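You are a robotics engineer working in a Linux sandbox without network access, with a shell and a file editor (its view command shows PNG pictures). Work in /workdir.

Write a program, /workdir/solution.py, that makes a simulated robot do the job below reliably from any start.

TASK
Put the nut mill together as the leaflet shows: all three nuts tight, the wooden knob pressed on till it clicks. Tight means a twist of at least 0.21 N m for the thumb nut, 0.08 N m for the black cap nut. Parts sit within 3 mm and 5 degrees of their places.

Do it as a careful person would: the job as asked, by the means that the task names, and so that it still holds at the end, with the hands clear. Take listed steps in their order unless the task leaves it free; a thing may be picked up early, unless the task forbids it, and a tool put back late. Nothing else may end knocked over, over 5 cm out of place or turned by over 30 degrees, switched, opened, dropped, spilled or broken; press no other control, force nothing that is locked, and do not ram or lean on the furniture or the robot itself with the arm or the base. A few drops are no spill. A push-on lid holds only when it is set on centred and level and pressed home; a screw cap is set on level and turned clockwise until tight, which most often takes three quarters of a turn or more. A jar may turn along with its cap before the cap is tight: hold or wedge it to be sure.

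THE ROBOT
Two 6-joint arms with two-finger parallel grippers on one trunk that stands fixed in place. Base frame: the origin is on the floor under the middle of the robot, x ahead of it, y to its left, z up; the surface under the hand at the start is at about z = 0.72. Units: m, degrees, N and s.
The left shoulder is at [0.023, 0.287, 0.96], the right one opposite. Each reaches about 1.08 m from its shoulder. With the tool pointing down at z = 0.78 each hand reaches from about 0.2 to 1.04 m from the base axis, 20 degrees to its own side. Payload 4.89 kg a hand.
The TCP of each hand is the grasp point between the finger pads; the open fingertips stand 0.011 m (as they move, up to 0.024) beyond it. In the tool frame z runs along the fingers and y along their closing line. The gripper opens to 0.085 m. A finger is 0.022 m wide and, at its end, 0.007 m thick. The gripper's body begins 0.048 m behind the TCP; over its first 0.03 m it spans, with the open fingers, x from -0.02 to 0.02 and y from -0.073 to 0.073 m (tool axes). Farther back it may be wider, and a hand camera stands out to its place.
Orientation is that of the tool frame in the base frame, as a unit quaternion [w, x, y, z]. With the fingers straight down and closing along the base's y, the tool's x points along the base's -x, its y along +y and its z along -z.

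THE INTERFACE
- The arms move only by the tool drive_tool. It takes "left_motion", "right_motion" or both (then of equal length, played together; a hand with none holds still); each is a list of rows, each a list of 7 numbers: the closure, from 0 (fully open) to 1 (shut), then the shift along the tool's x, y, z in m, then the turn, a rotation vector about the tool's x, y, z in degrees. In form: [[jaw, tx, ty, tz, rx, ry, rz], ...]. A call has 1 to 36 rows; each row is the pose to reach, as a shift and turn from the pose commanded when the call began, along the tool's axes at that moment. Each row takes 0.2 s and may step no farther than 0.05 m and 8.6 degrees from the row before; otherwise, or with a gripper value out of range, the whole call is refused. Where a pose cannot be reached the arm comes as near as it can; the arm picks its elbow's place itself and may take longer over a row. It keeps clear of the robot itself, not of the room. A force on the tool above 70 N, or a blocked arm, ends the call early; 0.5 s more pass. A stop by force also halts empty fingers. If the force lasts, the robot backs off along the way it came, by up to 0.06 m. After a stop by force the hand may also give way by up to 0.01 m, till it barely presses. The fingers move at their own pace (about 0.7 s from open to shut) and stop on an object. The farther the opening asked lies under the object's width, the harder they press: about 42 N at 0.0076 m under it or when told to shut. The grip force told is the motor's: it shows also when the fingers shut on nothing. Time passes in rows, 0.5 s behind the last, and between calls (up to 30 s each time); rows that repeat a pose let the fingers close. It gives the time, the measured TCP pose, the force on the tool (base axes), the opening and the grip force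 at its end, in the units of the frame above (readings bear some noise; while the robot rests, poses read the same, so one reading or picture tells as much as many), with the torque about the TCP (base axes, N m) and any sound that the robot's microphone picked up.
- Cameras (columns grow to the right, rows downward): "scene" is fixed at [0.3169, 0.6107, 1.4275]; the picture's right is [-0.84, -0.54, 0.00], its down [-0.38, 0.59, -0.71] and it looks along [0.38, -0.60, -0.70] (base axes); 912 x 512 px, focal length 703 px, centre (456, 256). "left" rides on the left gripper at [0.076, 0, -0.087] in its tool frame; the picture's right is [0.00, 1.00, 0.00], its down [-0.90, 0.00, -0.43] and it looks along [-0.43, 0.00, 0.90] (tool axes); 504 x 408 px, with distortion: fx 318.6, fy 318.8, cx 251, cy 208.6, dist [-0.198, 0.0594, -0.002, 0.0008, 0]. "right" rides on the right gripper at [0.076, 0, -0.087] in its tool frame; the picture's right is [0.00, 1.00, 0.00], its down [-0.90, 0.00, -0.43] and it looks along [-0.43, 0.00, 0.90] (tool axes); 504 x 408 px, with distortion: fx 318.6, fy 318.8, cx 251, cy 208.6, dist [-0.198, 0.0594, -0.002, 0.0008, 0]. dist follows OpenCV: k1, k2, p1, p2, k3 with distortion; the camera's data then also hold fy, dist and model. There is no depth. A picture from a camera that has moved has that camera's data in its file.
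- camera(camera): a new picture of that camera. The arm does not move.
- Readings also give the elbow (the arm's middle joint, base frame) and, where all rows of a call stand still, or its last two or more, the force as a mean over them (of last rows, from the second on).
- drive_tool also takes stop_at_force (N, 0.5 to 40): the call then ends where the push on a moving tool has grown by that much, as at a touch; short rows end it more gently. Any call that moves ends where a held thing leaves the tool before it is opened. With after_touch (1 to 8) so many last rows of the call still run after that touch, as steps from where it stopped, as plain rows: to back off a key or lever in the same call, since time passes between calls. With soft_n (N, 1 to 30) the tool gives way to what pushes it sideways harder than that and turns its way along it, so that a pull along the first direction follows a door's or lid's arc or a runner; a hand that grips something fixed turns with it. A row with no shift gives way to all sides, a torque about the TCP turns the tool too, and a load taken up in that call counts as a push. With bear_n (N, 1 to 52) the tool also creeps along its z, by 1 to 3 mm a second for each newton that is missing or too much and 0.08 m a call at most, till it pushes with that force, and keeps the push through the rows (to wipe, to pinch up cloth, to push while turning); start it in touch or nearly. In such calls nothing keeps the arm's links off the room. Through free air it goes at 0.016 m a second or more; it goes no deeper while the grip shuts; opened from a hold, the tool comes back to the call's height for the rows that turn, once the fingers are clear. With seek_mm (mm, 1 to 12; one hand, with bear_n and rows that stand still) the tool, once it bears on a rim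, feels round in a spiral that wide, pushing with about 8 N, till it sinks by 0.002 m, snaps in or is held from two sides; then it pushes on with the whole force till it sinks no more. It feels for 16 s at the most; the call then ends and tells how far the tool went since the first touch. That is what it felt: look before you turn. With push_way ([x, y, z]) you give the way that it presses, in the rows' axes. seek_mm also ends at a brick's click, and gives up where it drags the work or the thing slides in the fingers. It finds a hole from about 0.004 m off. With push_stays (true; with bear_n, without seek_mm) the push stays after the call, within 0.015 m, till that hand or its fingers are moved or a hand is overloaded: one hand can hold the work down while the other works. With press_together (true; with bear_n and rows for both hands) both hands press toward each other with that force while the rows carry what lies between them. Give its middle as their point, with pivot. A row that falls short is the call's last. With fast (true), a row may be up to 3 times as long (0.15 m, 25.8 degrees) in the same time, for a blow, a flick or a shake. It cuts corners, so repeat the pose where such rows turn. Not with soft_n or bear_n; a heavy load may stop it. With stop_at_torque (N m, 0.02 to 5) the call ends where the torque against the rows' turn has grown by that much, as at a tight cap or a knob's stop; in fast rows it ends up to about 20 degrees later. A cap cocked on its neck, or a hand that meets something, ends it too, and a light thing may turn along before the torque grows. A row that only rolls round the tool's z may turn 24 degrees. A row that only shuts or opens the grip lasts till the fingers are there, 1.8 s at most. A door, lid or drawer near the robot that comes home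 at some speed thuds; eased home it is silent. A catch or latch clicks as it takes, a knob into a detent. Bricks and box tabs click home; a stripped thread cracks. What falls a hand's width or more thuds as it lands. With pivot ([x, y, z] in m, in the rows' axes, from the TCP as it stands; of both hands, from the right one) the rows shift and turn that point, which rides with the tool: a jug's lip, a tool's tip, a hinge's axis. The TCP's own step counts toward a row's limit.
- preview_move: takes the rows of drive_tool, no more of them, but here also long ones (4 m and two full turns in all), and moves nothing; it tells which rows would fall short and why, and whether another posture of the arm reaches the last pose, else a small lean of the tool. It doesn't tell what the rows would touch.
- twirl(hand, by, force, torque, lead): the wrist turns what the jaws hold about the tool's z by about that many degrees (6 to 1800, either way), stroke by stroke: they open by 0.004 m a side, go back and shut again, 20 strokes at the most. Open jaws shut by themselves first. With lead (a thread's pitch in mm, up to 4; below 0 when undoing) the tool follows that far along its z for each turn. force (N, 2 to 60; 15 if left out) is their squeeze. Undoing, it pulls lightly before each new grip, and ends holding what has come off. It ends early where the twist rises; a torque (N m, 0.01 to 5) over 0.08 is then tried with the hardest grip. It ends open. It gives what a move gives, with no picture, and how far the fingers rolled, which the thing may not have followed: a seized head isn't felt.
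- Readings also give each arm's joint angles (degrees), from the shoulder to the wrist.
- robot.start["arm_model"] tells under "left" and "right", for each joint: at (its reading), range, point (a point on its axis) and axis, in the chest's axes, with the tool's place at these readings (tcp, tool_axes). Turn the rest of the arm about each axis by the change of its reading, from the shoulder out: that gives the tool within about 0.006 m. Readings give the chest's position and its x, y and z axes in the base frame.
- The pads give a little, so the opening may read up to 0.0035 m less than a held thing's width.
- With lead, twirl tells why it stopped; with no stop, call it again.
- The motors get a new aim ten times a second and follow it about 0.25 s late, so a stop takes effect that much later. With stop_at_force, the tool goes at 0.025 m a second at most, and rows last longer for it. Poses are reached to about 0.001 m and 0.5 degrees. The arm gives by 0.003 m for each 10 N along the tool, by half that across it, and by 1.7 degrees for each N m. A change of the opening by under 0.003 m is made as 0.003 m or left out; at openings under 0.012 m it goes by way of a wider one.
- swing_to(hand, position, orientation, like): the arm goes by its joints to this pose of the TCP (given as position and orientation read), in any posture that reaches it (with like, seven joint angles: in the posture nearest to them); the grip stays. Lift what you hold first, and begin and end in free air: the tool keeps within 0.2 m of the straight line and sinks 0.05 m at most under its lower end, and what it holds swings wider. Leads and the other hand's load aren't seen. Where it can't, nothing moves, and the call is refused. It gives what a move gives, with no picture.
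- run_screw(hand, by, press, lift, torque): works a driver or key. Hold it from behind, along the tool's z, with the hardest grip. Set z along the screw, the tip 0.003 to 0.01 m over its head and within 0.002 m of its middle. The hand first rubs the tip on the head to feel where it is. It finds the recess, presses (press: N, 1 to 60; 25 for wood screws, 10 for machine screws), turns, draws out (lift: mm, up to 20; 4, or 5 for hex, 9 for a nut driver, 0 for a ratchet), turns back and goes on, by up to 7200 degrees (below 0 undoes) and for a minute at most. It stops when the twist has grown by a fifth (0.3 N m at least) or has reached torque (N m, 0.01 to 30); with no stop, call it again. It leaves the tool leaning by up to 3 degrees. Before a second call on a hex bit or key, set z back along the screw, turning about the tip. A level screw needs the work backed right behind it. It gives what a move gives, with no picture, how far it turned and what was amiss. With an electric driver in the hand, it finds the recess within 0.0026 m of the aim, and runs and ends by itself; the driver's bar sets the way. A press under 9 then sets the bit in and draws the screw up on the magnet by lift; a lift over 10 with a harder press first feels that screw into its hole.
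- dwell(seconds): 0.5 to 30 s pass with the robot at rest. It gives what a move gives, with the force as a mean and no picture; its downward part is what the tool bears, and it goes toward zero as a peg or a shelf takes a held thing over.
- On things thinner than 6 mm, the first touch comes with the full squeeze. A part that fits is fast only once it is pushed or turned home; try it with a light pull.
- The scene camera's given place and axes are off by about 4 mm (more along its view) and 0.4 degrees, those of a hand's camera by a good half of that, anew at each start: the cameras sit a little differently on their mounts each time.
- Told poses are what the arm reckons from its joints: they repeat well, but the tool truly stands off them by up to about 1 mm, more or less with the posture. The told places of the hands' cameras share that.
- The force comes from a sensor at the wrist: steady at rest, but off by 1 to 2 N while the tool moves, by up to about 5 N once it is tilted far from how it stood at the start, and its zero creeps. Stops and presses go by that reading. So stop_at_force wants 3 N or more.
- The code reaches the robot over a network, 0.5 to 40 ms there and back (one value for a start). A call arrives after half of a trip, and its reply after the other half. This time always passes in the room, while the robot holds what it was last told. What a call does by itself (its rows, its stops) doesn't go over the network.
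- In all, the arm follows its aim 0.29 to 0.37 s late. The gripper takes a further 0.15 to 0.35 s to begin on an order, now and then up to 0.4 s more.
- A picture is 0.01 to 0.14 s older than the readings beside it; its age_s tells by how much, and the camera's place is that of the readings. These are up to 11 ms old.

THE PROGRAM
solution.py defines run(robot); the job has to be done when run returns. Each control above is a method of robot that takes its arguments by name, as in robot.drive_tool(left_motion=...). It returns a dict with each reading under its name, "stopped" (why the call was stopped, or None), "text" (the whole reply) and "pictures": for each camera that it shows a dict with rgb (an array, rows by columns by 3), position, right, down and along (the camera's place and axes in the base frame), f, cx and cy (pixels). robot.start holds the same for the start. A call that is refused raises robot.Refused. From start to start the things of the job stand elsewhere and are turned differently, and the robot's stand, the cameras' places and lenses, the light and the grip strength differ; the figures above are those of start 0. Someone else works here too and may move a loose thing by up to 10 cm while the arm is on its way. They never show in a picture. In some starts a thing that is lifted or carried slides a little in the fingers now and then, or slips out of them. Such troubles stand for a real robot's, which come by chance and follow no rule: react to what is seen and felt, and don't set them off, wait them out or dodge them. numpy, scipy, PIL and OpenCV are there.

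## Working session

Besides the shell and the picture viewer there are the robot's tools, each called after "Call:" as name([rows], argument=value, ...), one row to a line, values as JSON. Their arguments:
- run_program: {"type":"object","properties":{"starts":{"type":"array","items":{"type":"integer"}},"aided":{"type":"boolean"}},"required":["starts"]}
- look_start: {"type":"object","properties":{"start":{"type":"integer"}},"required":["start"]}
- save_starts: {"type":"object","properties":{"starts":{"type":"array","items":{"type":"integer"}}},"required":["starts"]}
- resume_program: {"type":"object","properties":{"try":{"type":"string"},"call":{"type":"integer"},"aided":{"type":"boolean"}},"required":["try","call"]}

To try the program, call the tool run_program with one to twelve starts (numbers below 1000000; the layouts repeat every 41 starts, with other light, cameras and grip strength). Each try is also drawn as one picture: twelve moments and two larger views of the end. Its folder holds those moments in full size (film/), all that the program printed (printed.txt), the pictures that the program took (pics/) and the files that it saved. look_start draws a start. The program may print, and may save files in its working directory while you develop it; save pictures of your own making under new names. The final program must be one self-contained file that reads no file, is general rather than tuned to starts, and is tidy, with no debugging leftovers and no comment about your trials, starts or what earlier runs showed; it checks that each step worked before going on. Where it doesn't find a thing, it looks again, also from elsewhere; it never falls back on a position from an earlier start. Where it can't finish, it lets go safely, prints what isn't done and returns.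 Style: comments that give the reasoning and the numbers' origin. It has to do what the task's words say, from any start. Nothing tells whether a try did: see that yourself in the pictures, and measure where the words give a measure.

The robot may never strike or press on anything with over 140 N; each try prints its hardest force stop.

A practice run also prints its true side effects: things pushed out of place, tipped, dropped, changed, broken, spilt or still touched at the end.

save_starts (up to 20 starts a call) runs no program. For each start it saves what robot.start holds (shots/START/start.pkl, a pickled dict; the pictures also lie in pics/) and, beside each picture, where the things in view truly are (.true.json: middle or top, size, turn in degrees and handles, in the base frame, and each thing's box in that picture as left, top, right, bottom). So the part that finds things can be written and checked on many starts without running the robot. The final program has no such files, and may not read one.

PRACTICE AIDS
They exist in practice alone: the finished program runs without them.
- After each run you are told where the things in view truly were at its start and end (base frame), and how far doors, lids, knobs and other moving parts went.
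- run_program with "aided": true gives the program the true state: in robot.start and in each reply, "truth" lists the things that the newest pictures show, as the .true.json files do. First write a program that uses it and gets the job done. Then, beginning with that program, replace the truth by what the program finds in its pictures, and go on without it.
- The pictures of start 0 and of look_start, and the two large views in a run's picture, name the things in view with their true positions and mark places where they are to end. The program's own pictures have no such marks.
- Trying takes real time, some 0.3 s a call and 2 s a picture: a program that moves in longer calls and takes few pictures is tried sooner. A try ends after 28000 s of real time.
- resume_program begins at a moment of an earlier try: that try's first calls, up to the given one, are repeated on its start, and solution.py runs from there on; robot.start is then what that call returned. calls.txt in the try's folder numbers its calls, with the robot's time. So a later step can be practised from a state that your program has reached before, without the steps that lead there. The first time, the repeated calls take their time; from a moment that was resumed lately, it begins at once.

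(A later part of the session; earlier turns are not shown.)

```bash
cd /workdir && cat src/70_bench.py src/60_grips.py
```

```text
# ---------------------------------------------------------------- the bench: moving about and looking

PARKED = {"right": frame((0.42, -0.45, 1.0)) @ DOWN, "left": frame((0.42, 0.45, 1.0)) @ DOWN}

# The leaflet and other people's things stand round the work. The hands keep out of that space as a whole.
CLUTTER = Shape("clutter", [box(0, 600, -900, 900, 0, 80)], 60)
LEAFLET = Shape("leaflet", [box(0, 600, -900, 900, 0, 350)], 60)

# Each board lies on one side of the mill. Big parts are looked for first: they hide the small ones.
KITS = {"right": (RIGHT_BOARD, -0.28, (BRIDGE, CRANK, BUSH, COLLAR, NUT, NUT, CAP, KNOB)),
        "left": (LEFT_BOARD, 0.28, (HOPPER, DRAWER, RING, SHAFT))}
SOCKET = shift(-16 * MM, -66.3 * MM, BOARD_TOP)  # where the shaft can stand on its board

# Six views (azimuth, slant, roll, distance) that see a board from all sides and with the camera rolled all
# ways: only then can the camera's place on the tool be told from the board's place on the table.
OVERVIEW = ((90, 14, 0, 0.36), (180, 27, -40, 0.36), (-90, 27, -100, 0.33), (0, 14, -40, 0.33),
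            (-90, 14, 60, 0.35), (150, 27, 120, 0.33))


def like(axes):
    """Rates cameras by how far they are turned from these axes."""
    return lambda cameras: turned_from(cameras, axes)


def aslant(direction, angle):
    """Rates cameras by how far they are from looking at this angle to a direction."""
    return lambda cameras: abs(np.degrees(np.arccos(np.clip(cameras[:, :3, 2] @ direction, -1, 1))) - angle)


class Bench:
    """Both arms, and what is known of the things on the table."""

    def __init__(self, robot):
        self.arms = [Arm(robot, "right"), Arm(robot, "left")]
        self.things, self.mill, self.leaflet = [], None, []
        self.mounted = []  # the parts that sit in the mill
        self.held = None   # the part that is in a hand
        self.busy = None   # the arm that has to stay where it is

    def part(self, shape, index=0):
        return [thing for thing in self.things if thing.shape is shape][index]

    def besides(self, *these):
        return [thing for thing in self.things if thing not in these and thing is not self.held]

    def loose(self, *but):
        return [thing for thing in self.besides(*but, *self.mounted) if thing.shape not in FIXTURES]

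    def obstacles(self, *but):
        fences = list(self.leaflet)
        if len(self.things) > 2:
            spread = np.vstack([skin_balls(thing) for thing in self.things])
            x, y = self.mill.middle[:2]
            far, left, right = spread[:, 0].max(), max(spread[:, 1].max(), y + 0.44), min(spread[:, 1].min(), y - 0.44)
            fences += [Thing(CLUTTER, shift(*at, TABLE_Z) @ turn(Z, facing))
                       for at, facing in (((far + 0.05, y), 0), ((x, left + 0.07), 90), ((x, right - 0.07), -90))]
        return self.besides(*but) + fences

    # Only one arm is over the table at a time, unless the other is `busy` there.

    def other(self, arm):
        return self.arms[arm is self.arms[0]]

    def way(self, arm, start, goal, gap, load, things, leeway=0.0):
        other = self.other(arm)
        there = other.aim if other is self.busy or goal is PARKED[arm.side] else PARKED[other.side]
        return route(arm.side, start, goal, gap, load, things, arm_balls(other.side, there, other.gap), leeway)

    def try_to_go(self, arm, pose, opening=None, leeway=0.0):
        """Moves through free air if there is a way. Empty jaws narrow as it sets out and widen when it is there."""
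        gap = arm.gap if opening is None else min(arm.gap, opening)
        rows = self.way(arm, arm.aim, pose, gap, arm.load, self.obstacles(), leeway)
        if rows:
            if pose is not PARKED[arm.side] and self.other(arm) is not self.busy:
                self.park(self.other(arm))
            arm.opening = arm.opening if opening is None else min(arm.opening, opening)
            stopped = arm.drive(rows)
            if stopped:
                raise Trouble(f"the {arm.side} hand didn't get through: {stopped}")
            if opening is not None and abs(arm.gap - opening) > 2 * MM:
                arm.set_jaws(opening)
        return bool(rows)

    def go(self, arm, pose, opening=None):
        # What was planned with a margin mustn't fail because a newer look has moved something by a mm or two.
        if not (self.try_to_go(arm, pose, opening) or self.try_to_go(arm, pose, opening, 3 * MM)):
            raise Trouble(f"the {arm.side} hand has no clear way")

    def park(self, arm):
        if apart(arm.aim, PARKED[arm.side])[0] > 5 * MM:
            self.go(arm, PARKED[arm.side])

    def nearer_arm(self, point):
        return self.arms[int(point[1] > self.mill.middle[1] + 0.07)]

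    def look_at(self, arm, target, distance, rate):
        """A picture of the target from the best rated viewpoint that the arm can get to."""
        tools, cameras = viewpoints(arm, target, distance)
        hidden = ~in_sight(cameras[:, :3, 3], target, [self.mill] if self.mill else [])
        things = self.obstacles()
        order = np.argsort(rate(cameras) + 0.1 * turned_from(tools, arm.aim) + 60 * hidden)[:400]
        roomy = (k for k in order if clearance(arm_balls(arm.side, tools[k], FULL_GAP), things) > 15 * MM)
        for k in itertools.islice(roomy, 15):
            if self.try_to_go(arm, tools[k], FULL_GAP):
                return arm.look()
        raise Trouble("there is no place to look from")

    def overview(self, arm, x, y):
        mirror = 1 if arm.side == "right" else -1
        return [self.look_at(arm, np.array([x, y, TABLE_Z + 0.01]), distance, like(camera_axes(mirror * azimuth, slant, mirror * roll)))
                for azimuth, slant, roll, distance in OVERVIEW]

    # The mill.

    def move_mill(self, pose):
        change = pose @ inverse(self.mill.pose)
        for thing in [self.mill] + self.mounted:
            thing.pose = change @ thing.pose

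    def mill_views(self, arm):
        """Pictures of the mill's front and back, as nearly as the arm can."""
        sides = [apply(frame(axes=self.mill.pose[:3, :3]), unit((0, y, -1.2))) for y in (1, -1)]
        return [self.look_at(arm, self.mill.middle, 0.3, aslant(ray, 0)) for ray in sides]

    def find_mill(self):
        """Searches the stretch of table that both arms can reach. Gives the right hand's close pictures of the mill."""
        found = Thing(MILL, np.eye(4))
        for side, x, y in ((0, 0.76, -0.08), (1, 0.76, 0.05), (0, 0.7, -0.25), (0, 0.85, -0.05)):
            arm = self.arms[side]
            view = self.look_at(arm, np.array([x, y, TABLE_Z + 0.04]), 0.42, like(camera_axes(180, 14, 0)))
            if not self.mill:
                balance(arm.gain, [view])
            search = Search([view], (x - 0.23, y - 0.23), (x + 0.23, y + 0.23), [])
            found = max(found, search.find(MILL, [self.mill.pose] if self.mill else []), key=lambda thing: thing.score)
            if found.score > SURE:
                break
        if found.score < DOUBTFUL:
            raise Trouble("the mill body is not to be seen")
        if self.mill:
            self.move_mill(found.pose @ turn(Z, 180 * (apart(found.pose, self.mill.pose)[1] > 90)))
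        else:
            self.mill, self.leaflet = found, [Thing(LEAFLET, shift(found.middle[0] + 0.28, found.middle[1], TABLE_Z))]
            self.things.append(found)
        views = self.mill_views(self.arms[0])
        self.move_mill(fit(MILL, self.mill.pose, views, (5, 5, 5, 0.01, 0.01, 3), self.mounted)[0])
        return views

    def refit_mill(self, view, *screens):
        """Corrects the mill's place as this hand sees it; pushes shift the mill a little."""
        screens = self.mounted + list(screens)
        pose, score = fit(MILL, self.mill.pose, [view], (2, 2, 0.3, 0.01, 0.01, 1), screens)
        if score > 0.15:
            self.move_mill(pose)
        elif len(outline_in(view, self.mill, screens)[0]) > 60:  # a hand that leans far may look past it
            raise Trouble("the mill body isn't where it was")

    def check_mill(self):
        try:
            self.refit_mill(self.look_at(self.arms[0], self.mill.middle, 0.33, aslant(-Z, 27)))
        except Trouble:
            self.find_mill()

    # The parts.

    def survey(self):
        """Finds the mill, the boards and the parts, and learns where each camera sits and how it shows colours."""
        self.things, self.mill, self.leaflet = [], None, []
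        for arm in self.arms:
            close = self.mill_views(arm) if self.mill else self.find_mill()
            self.survey_side(arm, close)

    def survey_side(self, arm, close):
        shape, aside, parts = KITS[arm.side]
        centre = self.mill.middle[:2] + (-0.01, aside)
        views = self.overview(arm, *centre)
        balance(arm.gain, views)
        board = Search(views, centre - 0.12, centre + 0.12, [self.mill]).find(shape)
        if board.score < 0.1:
            raise Trouble(f"the {shape.name} is not to be seen")
        calibrate(arm.mount, [board, self.mill], views + close)
        face(board, views, [self.mill])
        balance(arm.gain, views + close, board)
        if arm is self.arms[0]:
            face_mill(self.mill, views + close)
        self.things.append(board)
        search = Search(views, board.middle[:2] - (0.2, 0.22), board.middle[:2] + (0.2, 0.22), [self.mill, board])
        for part in parts:
            self.things.append(search.find(part, [board.pose @ SOCKET] if part is SHAFT else []))
            search.known.append(self.things[-1])

    def look_closely(self, part):
        """Fits the part to two close pictures, 45 degrees apart. Tells whether it is there."""
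        shape, middle, known = part.shape, part.middle, self.besides(part)
        arm, distance = self.nearer_arm(middle), 0.16 + 1.2 * shape.radius
        first = self.look_at(arm, middle, distance, aslant(-Z, 27))
        views = [first, self.look_at(arm, middle, distance, aslant(first.pose[:3, 2], 45))]
        found = settle(shape, [part.pose], views, known)
        if shape.radius < 0.025:  # from afar, a small part looks much the same any way up
            turned = settle(shape, frame(middle) @ stances(shape) @ frame(-shape.middle), views, known)
            found = max(found, turned, key=lambda thing: thing.score)
        if found.score < SURE:
            nearby = Search(views, middle[:2] - 0.06, middle[:2] + 0.06, known).find(shape, places=2)
            found = max(found, nearby, key=lambda thing: thing.score)
        if shape is RING:
            face_ring(found, views, known)
        part.pose, part.score = found.pose, found.score
        return found.score > DOUBTFUL

    def review(self, x, y, part):
        """Searches a patch of table for a part, and for its neighbours if they too have moved. Tells whether it saw the part."""
        views = self.overview(self.nearer_arm((x, y)), x, y)
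        near = [other for other in self.loose(part) if max(abs(other.middle[:2] - (x, y))) < 0.15]
        moved = [other for other in near if colour_match(other, views, [self.mill]) < 0.25]
        search = Search(views, (x - 0.21, y - 0.21), (x + 0.21, y + 0.21), self.besides(part, *moved))
        for thing in moved + [part]:
            found = search.find(thing.shape, [thing.pose])
            if found.score > 0.1:
                thing.pose = found.pose
                search.known.append(thing)
        return part in search.known

    def locate(self, part):
        """Finds a part anew: where it was last seen, then round there, then on both sides of the mill."""
        if part.score > 0.1 and self.look_closely(part):
            return
        for x, y in [part.middle[:2]] + [self.mill.middle[:2] + (0, aside) for aside in (-0.28, 0.28, 0)]:
            if self.review(x, y, part) and self.look_closely(part):
                return
        part.score = 0.0
        raise Trouble(f"the {part.shape.name} is not to be seen")


# ---------------------------------------------------------------- choosing a grip

# Two opposite faces that the pads can press on. `at` has its y along the closing line; `patch` is the
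# rectangle (x0, x1, z0, z1) that they may touch and `aims` the spots (x, z) in it to aim for, in mm.
Pinch = collections.namedtuple("Pinch", "at width patch aims cost")


def across(width, bottom, top, spin=0):
    """A pinch across a round part, where the pads touch it along a line."""
    return Pinch(turn(Z, spin), width, (0, 0, bottom, top), [(0, (bottom + top) / 2)], 0)


def end_to_end(height, radius):
    return Pinch(shift(z=height / 2 * MM) @ turn(X, 90), height, (-radius, radius, -radius, radius), [(0, 0), (0, radius / 2)], 1.5)


LOOSE = 5  # a grip of this cost carries a part, but doesn't hold it against a push

PINCHES = {
    DRAWER: [Pinch(shift(y=-58.2 * MM), 8, (-50, 50, 10, 45), [(x, 38) for x in (-28, 0, 28)], 0)]
    + [Pinch(turn(Z, spin) @ shift(y=43 * MM), 4, (-50, 50, 10, 40), [(x, 33) for x in (-36, 0, 36)], 1) for spin in (90, -90)],
    RING: [across(58, 12, 22.3, spin) for spin in range(0, 180, 18)],
    HOPPER: [Pinch(shift(y=48.5 * MM), 4.4, (-10, 10, 42, 52), [(0, 47)], 0)],
    SHAFT: [Pinch(np.eye(4), 12, (0, 0, 42, 116), [(0, z) for z in range(60, 111, 10)], 0)],
    BRIDGE: [Pinch(np.eye(4), 32, (-68, 68, 0, 8), [(x, 4) for x in (-36, -18, 0, 18, 36)], 0)],
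    NUT: [across(29.6, 4.2, 15), end_to_end(15, 7)],
    BUSH: [across(27.4, 7.4, 17.4), end_to_end(17.4, 7)],
    COLLAR: [across(24, 0, 12), end_to_end(12, 9)],
    CRANK: [Pinch(np.eye(4), 28 - max(0, x - 11) * 8 / 85, (0, 85, 0, 12), [(x, 6)], 0) for x in (12, 24, 36, 48, 60)]
    + [Pinch(shift(85 * MM) @ turn(Z, spin), 7.8, (0, 0, 12, 27), [(0, 21)], LOOSE) for spin in range(0, 180, 30)],
    CAP: [across(29.5, 0, 13), end_to_end(21, 7)],
    KNOB: [across(28.2, 21, 31), end_to_end(36.1, 7)],
}
# Where the long parts balance: the farther from there they are held, the more they twist in the grip.
BALANCE = {SHAFT: (0, 0, 50), CRANK: (40, 0, 6)}

# The tool's pose in the part's frame, the gap when it holds, and the opening to come and go with.
Grip = collections.namedtuple("Grip", "cost pose width opening")


@functools.cache
def grips(shape):
    """All ways to hold a shape, the firmest first."""
    def room(poses, gap_mm):
        return np.concatenate([clearance(placed(some, hand_balls(gap_mm)), [Thing(shape, np.eye(4))], 3 * MM, -np.inf)
                               for some in np.array_split(poses, 1 + len(poses) // 200)])

    found = []
    balance = np.array(BALANCE[shape]) * MM if shape in BALANCE else shape.middle
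    for pinch in PINCHES[shape]:
        x0, x1, z0, z1 = pinch.patch
        patch = np.array([(x, 0, z) for x in np.arange(x0, x1 + 0.1) for z in np.arange(z0, z1 + 0.1)]) * MM
        width, tip = pinch.width * MM, fingertip(pinch.width * MM)
        if shape.folds == 0 and x0 == x1:
            ways = [(lean, 0) for lean in range(-165, 181, 15)]
        else:
            ways = itertools.product(range(-60, 61, 15) if pinch.at[2, 2] else (0,), (0, 180))
        tools, costs = [], []
        for (lean, flip), (x, z), aside, deep in itertools.product(ways, pinch.aims, (-6, 0, 6), (1, 3, 4.5, 6, 9, 12, 15)):
            tool = (shift(x * MM, 0, z * MM) @ turn(Y, lean) @ turn(Z, flip) @ DOWN @ shift(-aside * MM, 0, deep * MM - tip))
            touch = apply(inverse(tool), patch)
            touch = touch[(abs(touch[:, 0]) < 10.5 * MM) & (touch[:, 2] < tip - 0.4 * MM)]
            spread = np.linalg.norm(np.ptp(touch, axis=0)) / MM if len(touch) else 0
            if spread >= 5:
                centre = touch.mean(0)
                lever = np.linalg.norm(apply(pinch.at @ tool, centre) - balance)
                # Firm: a long contact, well up the pad and in its middle, near the point of balance.
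                costs.append(pinch.cost + max(0, 11 - spread) / 4 + max(0, 8 - (tip - centre[2]) / MM) / 5
                             + (centre[0] / (10 * MM)) ** 2 + lever / 0.06 + min(abs(lean), 90) / 120)
                tools.append(pinch.at @ tool)
        tools = np.array(tools)
        # Nothing else of the part may be in the fingers' way as they come and as they close.
        shut = room(tools, round(pinch.width + 1.5)) > 0
        for spare, cost in ((12, 0), (6, 0.7)):
            opening = max(14, round(pinch.width + spare))
            free = np.minimum(room(tools, opening), room(tools @ shift(z=-0.015), opening)) > 1.5 * MM
            found += [Grip(costs[k] + cost, tools[k], width, opening * MM) for k in np.flatnonzero(shut & free)]
    return sorted(found, key=lambda grip: grip.cost)


def alike(shape, pose):
    """All poses (of a round shape: every 15 degrees) in which the shape fills the same space."""
    if shape.folds == 0 and abs(pose[2, 2]) < 0.999:  # start with its y level, as fingers close best
        pose = pose @ turn(Z, np.degrees(np.arctan2(pose[2, 1], pose[2, 0])))
    poses = [pose @ turn(Z, spin) for spin in np.arange(0, 360, 360 / (shape.folds or 24))]
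    if shape is COLLAR:
        poses += [pose @ about(shape.middle, turn(Y, 180)) for pose in poses]
    return np.array(poses)


def strain(side, tools, gaps, things):
    """For each tool pose: how awkward it is (lean, joints near their ends, little room), or infinity."""
    shape, tools = tools.shape[:-2], tools.reshape(-1, 4, 4)
    room, lean = posture(side, tools)[0], leaning(tools)
    cost = np.where((room > 4) & (lean < 63), 0.5 * (lean / 45) ** 2 + np.maximum(0, 16 - room) / 16, np.inf)
    free = np.full(len(tools), 5 * MM)
    # A few of the hand's balls rule out most poses; only the rest are tried with all of them.
    for stride, gap in [(9, gaps[0])] + [(1, gap) for gap in gaps]:
        live = np.flatnonzero(np.isfinite(cost) & (free > TOUCHING))
        for some in np.array_split(live, 1 + len(live) // (200 * stride)) if len(live) else ():
            free[some] = np.minimum(free[some], clearance(arm_balls(side, tools[some], gap, stride=stride), things, 5 * MM))
    return np.where(free > TOUCHING, cost + (5 * MM - free) / (6 * MM), np.inf).reshape(shape)


TOUCHING = 1.2 * MM  # the tool stands off its told pose by about 1 mm
STANDOFF = shift(z=-0.06)  # from so far back along the fingers the camera sees the part beyond them


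class Station:
    """A place where a part is taken or left, and what is in the way there.

    ways: for each way in which the part may stand there, the poses that lead to it; the last is the place itself."""

    def __init__(self, ways, things):
        self.ways, self.things, self.known = ways, things, {}

    def strains(self, arm, choice):
        """For each grip and each way: the strain on this arm."""
        def gaps(grip):
            return grip.opening, grip.width

        new = sorted((grip for grip in choice if (arm, id(grip)) not in self.known), key=gaps)
        for both, group in itertools.groupby(new, gaps):
            group = list(group)
            tools = self.ways @ np.array([grip.pose for grip in group])[:, None, None]
            costs = strain(arm.side, tools, both, self.things).max(2)
            costs[posture(arm.side, tools[:, :, -1] @ STANDOFF)[0].reshape(costs.shape) < 2] = np.inf
            self.known.update({(arm, id(grip)): cost for grip, cost in zip(group, costs)})
        return [self.known[arm, id(grip)] for grip in choice]


def station_at(shape, pose, things):
    return Station(alike(shape, pose)[:, None], things)


# `start` is the pose in which the part is taken, `way` the poses that lead to its goal.
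Plan = collections.namedtuple("Plan", "cost arm grip start way")


def plans(arms, choice, source, goal):
    """Ways to bring a part from one station to another with one of these grips, about in the order of their cost."""
    queue, count = [], itertools.count()
    for first in range(0, len(choice), 40):
        for arm in arms:
            batch = choice[first:first + 40]
            for station in sorted((source, goal), key=lambda station: -len(station.known)):
                batch = [grip for grip, cost in zip(batch, station.strains(arm, batch)) if np.isfinite(cost.min())]
            for grip, take, leave in zip(batch, source.strains(arm, batch), goal.strains(arm, batch)):
                for k in np.argsort(take)[:3]:
                    tool = source.ways[k, -1] @ grip.pose
                    roll = turned_from(goal.ways[:, -1] @ grip.pose, tool) + turned_from(arm.aim, tool)
                    total = grip.cost + take[k] + leave + roll / 900
                    if np.isfinite(total.min()):
                        plan = Plan(total.min(), arm, grip, source.ways[k, -1], goal.ways[np.argmin(total)])
                        heapq.heappush(queue, (plan.cost, next(count), plan))
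        while queue and (first + 40 >= len(choice) or queue[0][0] < choice[first + 40].cost + 1.2):
            yield heapq.heappop(queue)[2]
```

```bash
cd /workdir && cat src/40_arms.py src/50_room.py src/20_shapes.py
```

```text
# ---------------------------------------------------------------- the arms

DOWN = turn(Y, 180)  # fingers straight down, closing along the base's y

# Link lengths as they follow from the joint axes in robot.start["arm_model"]; the left arm mirrors the right.
SHOULDER = np.array([0.06, -0.42, 0.96])
UPPER_ARM, FOREARM, WRIST_ASIDE, WRIST_AHEAD, WRIST_TO_TCP = 0.425, 0.392, 0.134, 0.1, 0.242


def posture(side, poses):
    """For each tool pose: the degrees that the tightest joint has left (below 0: out of reach), and
    points along the forearm and the wrist."""
    mirror = np.array([1, -1 if side == "left" else 1, 1])
    poses = np.reshape(poses, (-1, 4, 4))
    tool_x, tool_z = poses[:, :3, 0] * mirror, poses[:, :3, 2] * mirror
    wrist = poses[:, :3, 3] * mirror - WRIST_TO_TCP * tool_z - SHOULDER
    pan = np.arctan2(wrist[:, 1], wrist[:, 0]) - np.arcsin(WRIST_ASIDE / np.maximum(np.hypot(*wrist.T[:2]), 0.2))
    out = np.c_[np.cos(pan), np.sin(pan), 0 * pan]
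    aside = np.cross(Z, out)
    ahead = unit(np.cross(tool_z, aside))
    knuckle = wrist - WRIST_AHEAD * ahead
    end = knuckle - WRIST_ASIDE * aside
    cosine = (np.sum(end ** 2, 1) - UPPER_ARM ** 2 - FOREARM ** 2) / (2 * UPPER_ARM * FOREARM)
    bend = np.arccos(np.clip(cosine, -1, 1))
    lift = np.arctan2(np.sum(end * out, 1), end[:, 2]) - np.arctan2(FOREARM * np.sin(bend), UPPER_ARM + FOREARM * np.cos(bend))
    pitch = np.degrees(lift + bend - np.arctan2(np.sum(ahead * out, 1), ahead[:, 2])) + 90
    yaw = np.degrees(np.arccos(np.clip(np.sum(tool_z * aside, 1), -1, 1)))
    roll = np.degrees(np.arctan2(np.sum(np.cross(-ahead, tool_x) * tool_z, 1), -np.sum(ahead * tool_x, 1)))
    # The arm is kept from its singular postures: a straight elbow, and a wrist that lines up with it.
    room = np.min([np.degrees(bend) - 8, 150 - np.degrees(bend), 65 - abs(yaw - 90), 168 - abs(roll),
                   125 - abs(wrap(pitch - 100))], axis=0)
    elbow = UPPER_ARM * (np.sin(lift)[:, None] * out + np.cos(lift)[:, None] * Z)
    links = [wrist, knuckle, (knuckle + end) / 2, end] + [end + share * (elbow - end) for share in (0.15, 0.3, 0.45, 0.6)]
    return room, (np.stack(links, 1) + SHOULDER) * mirror


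def glide(a, b, step, long_way=False):
    """Poses from a to b in steps that one row may take: lean and roll change evenly, the TCP goes straight."""
    leans = [swing(-Z, pose[:3, 2]) for pose in (a, b)]
    start, end = (heading(inverse(lean) @ pose @ DOWN) for lean, pose in zip(leans, (a, b)))
    roll = wrap(end - start)
    roll -= 360 * np.sign(roll) * long_way
    leans = np.array([unscrew(lean) for lean in leans])
    turned = abs(roll) + 1.1 * np.degrees(np.linalg.norm(leans[1] - leans[0]))
    count = max(1, int(np.ceil(max(np.linalg.norm(b[:3, 3] - a[:3, 3]) / step, turned / 7.5))))
    return [frame(a[:3, 3] + share * (b[:3, 3] - a[:3, 3])) @ screw(leans[0] + share * (leans[1] - leans[0]))
            @ turn(Z, start + share * roll) @ DOWN for share in np.arange(1, count + 1) / count]


class Trouble(Exception):
    """A step did not work out."""


class Arm:
    """One arm with its gripper and camera. `load` is the thing that it holds, at its pose in the tool's frame."""

    def __init__(self, robot, side):
        self.robot, self.side = robot, side
        self.readings = robot.start
        self.aim = self.pose       # the pose last commanded: rows count from it
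        self.opening = FULL_GAP    # the opening last asked for
        self.mount, self.gain = NOMINAL_MOUNT.copy(), np.ones(3)  # the camera's place and colour balance
        self.load = self.grip = self.taken = None  # what it holds, how, and the tool's pose when it took that
        self.sounds = ""

    def read(self, name):
        return np.array(self.readings[f"{self.side}_{name}"], float)

    @property
    def pose(self):
        return frame(self.read("position"), Rotation.from_quat(np.roll(self.read("orientation"), -1)).as_matrix())

    @property
    def gap(self):
        return float(self.read("finger_gap"))

    @property
    def force(self):
        return self.read("contact_force")

    def reaches(self, poses):
        return posture(self.side, poses)[0].min() > 0

    def take_reply(self, reply, trust):
        """Moves the estimate of the commanded pose toward the reading, by the share `trust`."""
        self.readings = reply
        self.sounds += str(reply.get("heard", ""))
        self.aim = self.aim @ screw(trust * unscrew(inverse(self.aim) @ self.pose))
        return reply["stopped"]

    def drive(self, poses, **options):
        """Runs through poses, one a row. Gives the reason if the move was stopped."""
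        poses, stopped = list(poses), None
        while poses and not stopped:
            rows = []
            # A rotation vector is unambiguous only up to half a turn.
            while poses and len(rows) < 36 and (not rows or apart(self.aim, poses[0])[1] < 170):
                last = poses.pop(0)
                step = unscrew(inverse(self.aim) @ last)
                rows.append([1 - self.opening / FULL_GAP, *step[:3], *np.degrees(step[3:])])
            try:
                reply = self.robot.drive_tool(**{f"{self.side}_motion": np.round(rows, 6).tolist()}, **options)
            except self.robot.Refused as reason:
                raise Trouble(f"a move was refused: {reason}") from reason
            self.aim = last
            stopped = reply["stopped"] or next((key for key in reply if "out of reach" in key), None)
            # A move that stops or feels its own way leaves the command where the tool is. In free air
            # the reading mends what error is left from that; in touch it would only add the arm's give.
            felt = stopped or "bear_n" in options
            self.take_reply(reply, 1.0 if felt else 0.0 if options else 0.5)
            if not options and apart(self.aim, self.pose)[0] > 2.5 * MM:  # more than the arm ever lags
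                self.aim = self.pose
        return stopped

    def move(self, pose, step=0.04, **options):
        return self.drive(glide(self.aim, pose, step), **options)

    def set_jaws(self, opening):
        self.opening = float(np.clip(opening, 0, FULL_GAP))
        self.drive([self.aim])

    def press(self, way, force, rows, **options):
        """Pushes along a direction of the base frame with this force."""
        self.drive([self.aim] * rows, bear_n=force, push_way=(way @ self.aim[:3, :3]).round(4).tolist(), **options)

    def twist(self, point):
        """The torque on the tool about the vertical through a point."""
        return (self.read("moment") + np.cross(self.pose[:3, 3] - point, self.force))[2]

    def look(self):
        return View(self.robot.camera(camera=self.side)["pictures"][self.side], self.pose, self.mount, self.gain, self.gap)


# ---------------------------------------------------------------- keeping clear of things

@functools.cache
def hand_balls(gap_mm):
    """The gripper with its camera as balls (x, y, z, radius) in the tool's frame; the pads are bare points."""
    finger = finger_shape(gap_mm)
    rims = finger.edges[finger.sharp(finger.edges), :3]
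    from_tip = fingertip(gap_mm * MM) - finger.skin[:, 2], fingertip(gap_mm * MM) - rims[:, 2]
    pads = np.vstack([rims[from_tip[1] < 30 * MM], thinned(finger.skin[from_tip[0] < 30 * MM], 7 * MM)])
    links = thinned(finger.skin[from_tip[0] >= 30 * MM], 12 * MM)
    side = np.vstack([np.c_[pads, np.zeros(len(pads))], np.c_[links, np.full(len(links), 3 * MM)]])
    body = [(0, 0, z, 45) for z in range(-130, -300, -25)] + [(81, 0, -99, 31), (53, 0, -112, 24), (-43, 0, -102, 28)]
    return np.vstack([side, side * (1, -1, 1, 1), np.array(body) * MM])


def placed(poses, balls):
    """Balls at one pose, or at each of many."""
    centres = balls[:, :3] @ np.swapaxes(poses[..., :3, :3], -1, -2) + poses[..., None, :3, 3]
    return np.concatenate([centres, np.broadcast_to(balls[:, 3:], centres.shape[:-1] + (1,))], -1)


def skin_balls(thing):
    return np.c_[apply(thing.pose, thing.shape.sparse_skin), np.zeros(len(thing.shape.sparse_skin))]


def arm_balls(side, poses, gap, load=None, stride=1):
    """What the hand holds, the hand, the wrist and the forearm as balls in the base frame."""
    own = hand_balls(round(gap / MM))[::stride]
    links = posture(side, poses)[1].reshape(np.shape(poses)[:-2] + (-1, 3))
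    return np.concatenate([placed(poses, np.vstack([skin_balls(load), own]) if load else own),
                           np.concatenate([links, np.full(links.shape[:-1] + (1,), 0.062)], -1)], -2)


def clearance(balls, things, enough=0.02, table=TABLE_Z):
    """The least distance of each set of balls from the table and the things; more than `enough` isn't told apart."""
    flat = balls.reshape(-1, 4)
    gaps = np.minimum(enough, flat[:, 2] - flat[:, 3] - table)
    for thing in things:
        low, high = thing.shape.bounds
        corners = apply(thing.pose, list(itertools.product(*zip(low, high))))
        near = np.flatnonzero(flat[:, 2] - flat[:, 3] < corners[:, 2].max() + enough)
        for k in (0, 1):
            reach = flat[near, 3] + enough
            near = near[(flat[near, k] + reach > corners[:, k].min()) & (flat[near, k] - reach < corners[:, k].max())]
        if len(near):
            gaps[near] = np.minimum(gaps[near], thing.distance(flat[near, :3]) - flat[near, 3])
    return gaps.reshape(balls.shape[:-1]).min(-1)


def gap_between(balls, others):
    """Roughly how far two arms' balls stay apart; the many small ones are thinned out."""
    ours, theirs = (np.concatenate([b[..., :-18:12, :], b[..., -18:, :]], -2).reshape(-1, 4) for b in (balls, others))
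    return np.min(cdist(ours[:, :3], theirs[:, :3]) - ours[:, 3:] - theirs[:, 3])


TRAVEL_HEIGHT = TABLE_Z + 0.075  # over any loose part, even one that someone has moved


def route(side, start, goal, gap, load, things, other, leeway=0.0):
    """The rows of the lowest way (up, across, down) that is in reach and clear of everything, or None.

    other: the balls of the other arm. leeway: by how much the margins may be cut."""
    home = SHOULDER * (1, -1 if side == "left" else 1, 1)
    ends = np.array([start, goal])
    tight = clearance(arm_balls(side, ends, gap, load), things, 4.5 * MM)
    if tight[1] < -leeway:
        return None

    def raised(pose, height, inward):
        pull = unit((home - pose[:3, 3]) * (1, 1, 0)) * inward
        return shift(pull[0], pull[1], max(0, height - pose[2, 3])) @ pose

    def clear(rows):
        # 15 mm cover the corners that the lagging arm cuts; near its ends the way may be as tight as they are.
        poses = np.array(rows + [a @ screw(unscrew(inverse(a) @ b) / 2) for a, b in zip([start] + rows, rows)])
        away = np.array([np.linalg.norm(poses[:, :2, 3] - end[:2, 3], axis=1) + MM * turned_from(poses, end) for end in ends])
        room = np.minimum(15 * MM, np.min(tight[:, None] - 1.5 * MM + 0.5 * away, axis=0)) - leeway
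        balls = arm_balls(side, poses, gap, load)
        return (np.all(clearance(balls, things) >= room) and gap_between(balls, other) > 10 * MM
                and np.all(balls[away.min(0) > 0.04, :, 2] > TRAVEL_HEIGHT))

    step = 0.02 if load else 0.04  # a part is carried at half the speed of the empty hand
    for inward, height in itertools.product((0, 0.04, 0.1), np.arange(min(start[2, 3], goal[2, 3]), 1.12, 0.025)):
        corners = [raised(start, height, inward), raised(goal, height, inward)]
        for long_way in (False, True):
            up, across, down = glide(start, corners[0], step), glide(*corners, step, long_way), glide(corners[1], goal, step)
            if posture(side, up + across + down)[0].min() > 0:
                if clear(up + across + down):
                    # A corner is held for one more row, so that the arm catches up before it turns off.
                    return up + up[-1:] * (len(up) > 1) + across + across[-1:] * (len(down) > 1) + down
                break
    return None


def turned_from(poses, pose):
    """The angles (degrees) between many orientations and one."""
    return np.degrees(np.arccos(np.clip((np.einsum("...ij,ij->...", poses[..., :3, :3], pose[:3, :3]) - 1) / 2, -1, 1)))


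def between(a, b, step):
    """Poses from a to b, at most `step` apart."""
    change = unscrew(inverse(a) @ b)
    count = max(1, int(np.ceil(max(np.linalg.norm(change[:3]) / step, np.degrees(np.linalg.norm(change[3:])) / 5))))
    return [a @ screw(change * share) for share in np.arange(1, count + 1) / count]


def leaning(tools):
    """How far (degrees) tool poses lean from pointing straight down."""
    return np.degrees(np.arccos(np.clip(-tools[..., 2, 2], -1, 1)))


def camera_axes(azimuth, slant, roll):
    """The axes of a camera that stands off the vertical by `slant`, toward `azimuth`, and looks back at the origin."""
    return turn(Z, azimuth) @ turn(Y, slant) @ turn(Z, roll - azimuth) @ frame(axes=np.array([Y, X, -Z]).T)


VIEW_AXES = np.array([camera_axes(azimuth, slant, roll) for slant in (0, 14, 27, 40)
                      for azimuth in range(0, 360, 30 if slant else 360) for roll in range(0, 360, 20)])


def viewpoints(arm, target, distance):
    """All tool poses in reach from which the camera looks at the target, with the camera's pose for each."""
    cameras = VIEW_AXES.copy()
    cameras[:, :3, 3] = target - distance * cameras[:, :3, 2]
    tools = cameras @ inverse(arm.mount)
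    usable = (posture(arm.side, tools)[0] > 8) & (leaning(tools) < 55)
    return tools[usable], cameras[usable]


# ---------------------------------------------------------------- the things
# All sizes are in mm, measured by fitting these solids to close pictures from many sides.
# A part's origin is the middle of its underside as it sits in the finished mill.

def mill_shape():
    key = np.degrees(np.arcsin(4.5 / 26.2))
    bore = np.vstack([arc(0, 0, 26.2, key - 90, 90 - key, 20), [(4.5, 36), (-4.5, 36)],
                      arc(0, 0, 26.2, 90 + key, 270 - key, 20), [(-4.5, -36), (4.5, -36)]])
    walls = [(73.8, 59.8), (-73.8, 59.8), (-73.8, -59.8), (-46.2, -59.8), (-46.2, 55), (46.2, 55), (46.2, -59.8),
             (73.8, -59.8)]
    post = [(0, 92), (6.4, 92), (6.4, 146), (3.9, 146), (3.9, 168.7), (0, 168.7)]
    return Shape("mill body", [
        Slab(rectangle(-94, 94, -74, 74, 3), 0, 10, colour="black"),
        Slab(walls, 10, 55),
        Slab(rectangle(-73.8, 73.8, -59.8, 59.8), 55, 78, [rectangle(-47, 47, -48, 48)]),
        Slab(rectangle(-76.1, 76.1, -62.1, 62.1, 3), 78, 92, [bore]),
        Spun(post, shift(63 * MM), "steel"), Spun(post, shift(-63 * MM), "steel"),
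        box(-47, 47, -8.7, 8.7, 56.5, 61.5, colour="steel"),
        tube(6.2, 8.7, 61.5, 76, colour="steel")], 4, colour="wood")


MILL = mill_shape()
LEFT_BOARD = Shape("hopper board", [
    box(-150, 150, -105, 105, 0, 8), tube(4.3, 9, 8, 23, at=shift(-16 * MM, -66.3 * MM))], 5, colour="wood")
RIGHT_BOARD = Shape("parts board", [
    box(-150, 150, -105, 105, 0, 8),
    *[box(x - 3.8, x + 3.8, y0, y1, 8, 16) for x, y0, y1 in ((12, -13, 23), (85, -13, 23), (10, 52, 98), (80, 52, 98))],
    *[rod(4.1, 8, 16.5, at=shift(x * MM, y * MM)) for x, y in ((-110, 2.7), (110, -66.3))]], 5, colour="wood")
DRAWER = Shape("drawer", [
    Slab(rectangle(-45, 45, -55.3, 54), 0, 40.6, [rectangle(-41, 41, -54.8, 50)]),
    box(-44, 44, -54.3, 53, 0.01, 4), box(-51.8, 51.8, -62.2, -54.3, 0, 45.5),
    Spun([(0, 61.8), (5.5, 61.8), (5.5, 67), (10.8, 71), (10.8, 84.5), (9.3, 86), (0, 86)],
         shift(z=24.5 * MM) @ turn(X, 90), "brass")], 3, colour="brown")
BARREL = Shape("ring's barrel", [Spun([(20.2, 0), (24.5, 0), (24.5, 12), (29, 12), (29, 22.3), (27.5, 24), (22.2, 24)])])
LUGS = Shape("ring's lugs", [box(-4, 4, 24, 35, 4.2, 12), box(-4, 4, -35, -24, 4.2, 12)], 1, 2, "steel")
RING = Shape("grinding ring", BARREL.solids + LUGS.solids, 2, 2, "steel")
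HOPPER = Shape("hopper", [
    Spun([(30, 0), (33.4, 0), (33.4, 11.5), (34.6, 15.5), (49.4, 37.5), (50.6, 41.5), (50.6, 51), (50.1, 51.9),
          (49.05, 52.2), (48, 51.9), (47.5, 51), (47.5, 42), (46.3, 38), (31.2, 16), (30, 12)])], 3, 0, "red")
SHAFT = Shape("grinding shaft", [
    Spun([(0, 0), (1.5, 0), (3.2, 1), (4, 3), (4, 18), (15.8, 18), (15.8, 21.5), (7.7, 40), (5.8, 40), (5.8, 116),
          (4.6, 116), (4.6, 127), (3.75, 127), (3.75, 137.3), (3, 139.2), (1.2, 140), (0, 140)])], 2, 0, "steel")
BRIDGE = Shape("bridge", [
    Slab(rectangle(-77, 77, -16, 16, 9), 0, 8, [arc(0, 0, 9.85), arc(63, 0, 4.5), arc(-63, 0, 4.5)])], 2.5, 2, "black")
NUT = Shape("thumb nut", [
    Spun([(4.1, 0), (8.7, 0), (8.7, 4.6), (14.1, 4.6), (14.65, 5.1), (14.65, 14.25), (14, 14.9), (4.1, 14.9)])],
    1.5, 0, "brass")
BUSH = Shape("bush", [
    Spun([(6.2, 0), (9.7, 0), (9.7, 7.3), (14.05, 7.3), (14.05, 17.2), (6.2, 17.2)])], 1.5, 0, "white")
COLLAR = Shape("collar", [tube(6.5, 11.65, 0, 11.8)], 1.5, 0, "blue")
CRANK = Shape("crank", [
    Slab(np.vstack([arc(0, 0, 14, 87.3, 272.7, 20), arc(85, 0, 10, -87.3, 87.3, 16)]), 0, 12,
         [rectangle(-4.5, 4.5, -4.5, 4.5)]),
    rod(3.9, 12, 27, at=shift(85 * MM))], 2, 1, "steel")
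CAP = Shape("cap nut", [
    Spun([(0, 12), (4, 12), (4, 0), (14.5, 0), (14.5, 12.1), (12.9, 12.1), (12.9, 17.6), (7.7, 20.3), (0, 20.9)])],
    1.5, 0, "black")
KNOB = Shape("knob", [
    Spun([(0, 15), (4.1, 15), (4.1, 0), (11.85, 0), (12.4, 16.4), (14, 21.9), (13.9, 30.3), (11.7, 32.7), (6, 35.2),
          (0, 36)])], 1.5, 0, "brown")

TABLE_Z = 0.72
BOARD_TOP = 8 * MM
FULL_GAP = 0.0854


def fingertip(gap):
    """How far the fingertips stand beyond the TCP: the fingers swing on links 57.5 mm long."""
    return 0.011 + np.sqrt(0.0575 ** 2 - (0.037 - (FULL_GAP - gap) / 2) ** 2) - 0.044


@functools.cache
def finger_shape(gap_mm):
    """One finger with its linkage (on the +y side), for this opening."""
    half, tip = gap_mm / 2, fingertip(gap_mm * MM) / MM
    knuckle = np.interp(gap_mm, (0, 30, 85), (64, 69, 72)), np.interp(gap_mm, (0, 30, 85), (-62, -72, -92))
    sideways = frame(axes=np.array([Y, Z, X]).T)
    return Shape("finger", [
        Slab([(half + 7.5, tip), (half, tip), (half, tip - 38), (half + 15, tip - 38), (half + 13.5, tip - 4),
              (half + 7.5, tip - 2)], -11, 11, at=sideways),
        Slab([(half + 15, tip - 33), (half + 0.1, tip - 38), (min(half, 15) + 0.1, -48), (0.1, -48), (0.1, -104),
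              (38, -104), (knuckle[0] - 6, knuckle[1] - 9), knuckle, (half + 34, tip - 46)], -19, 19, at=sideways)], 3)
```

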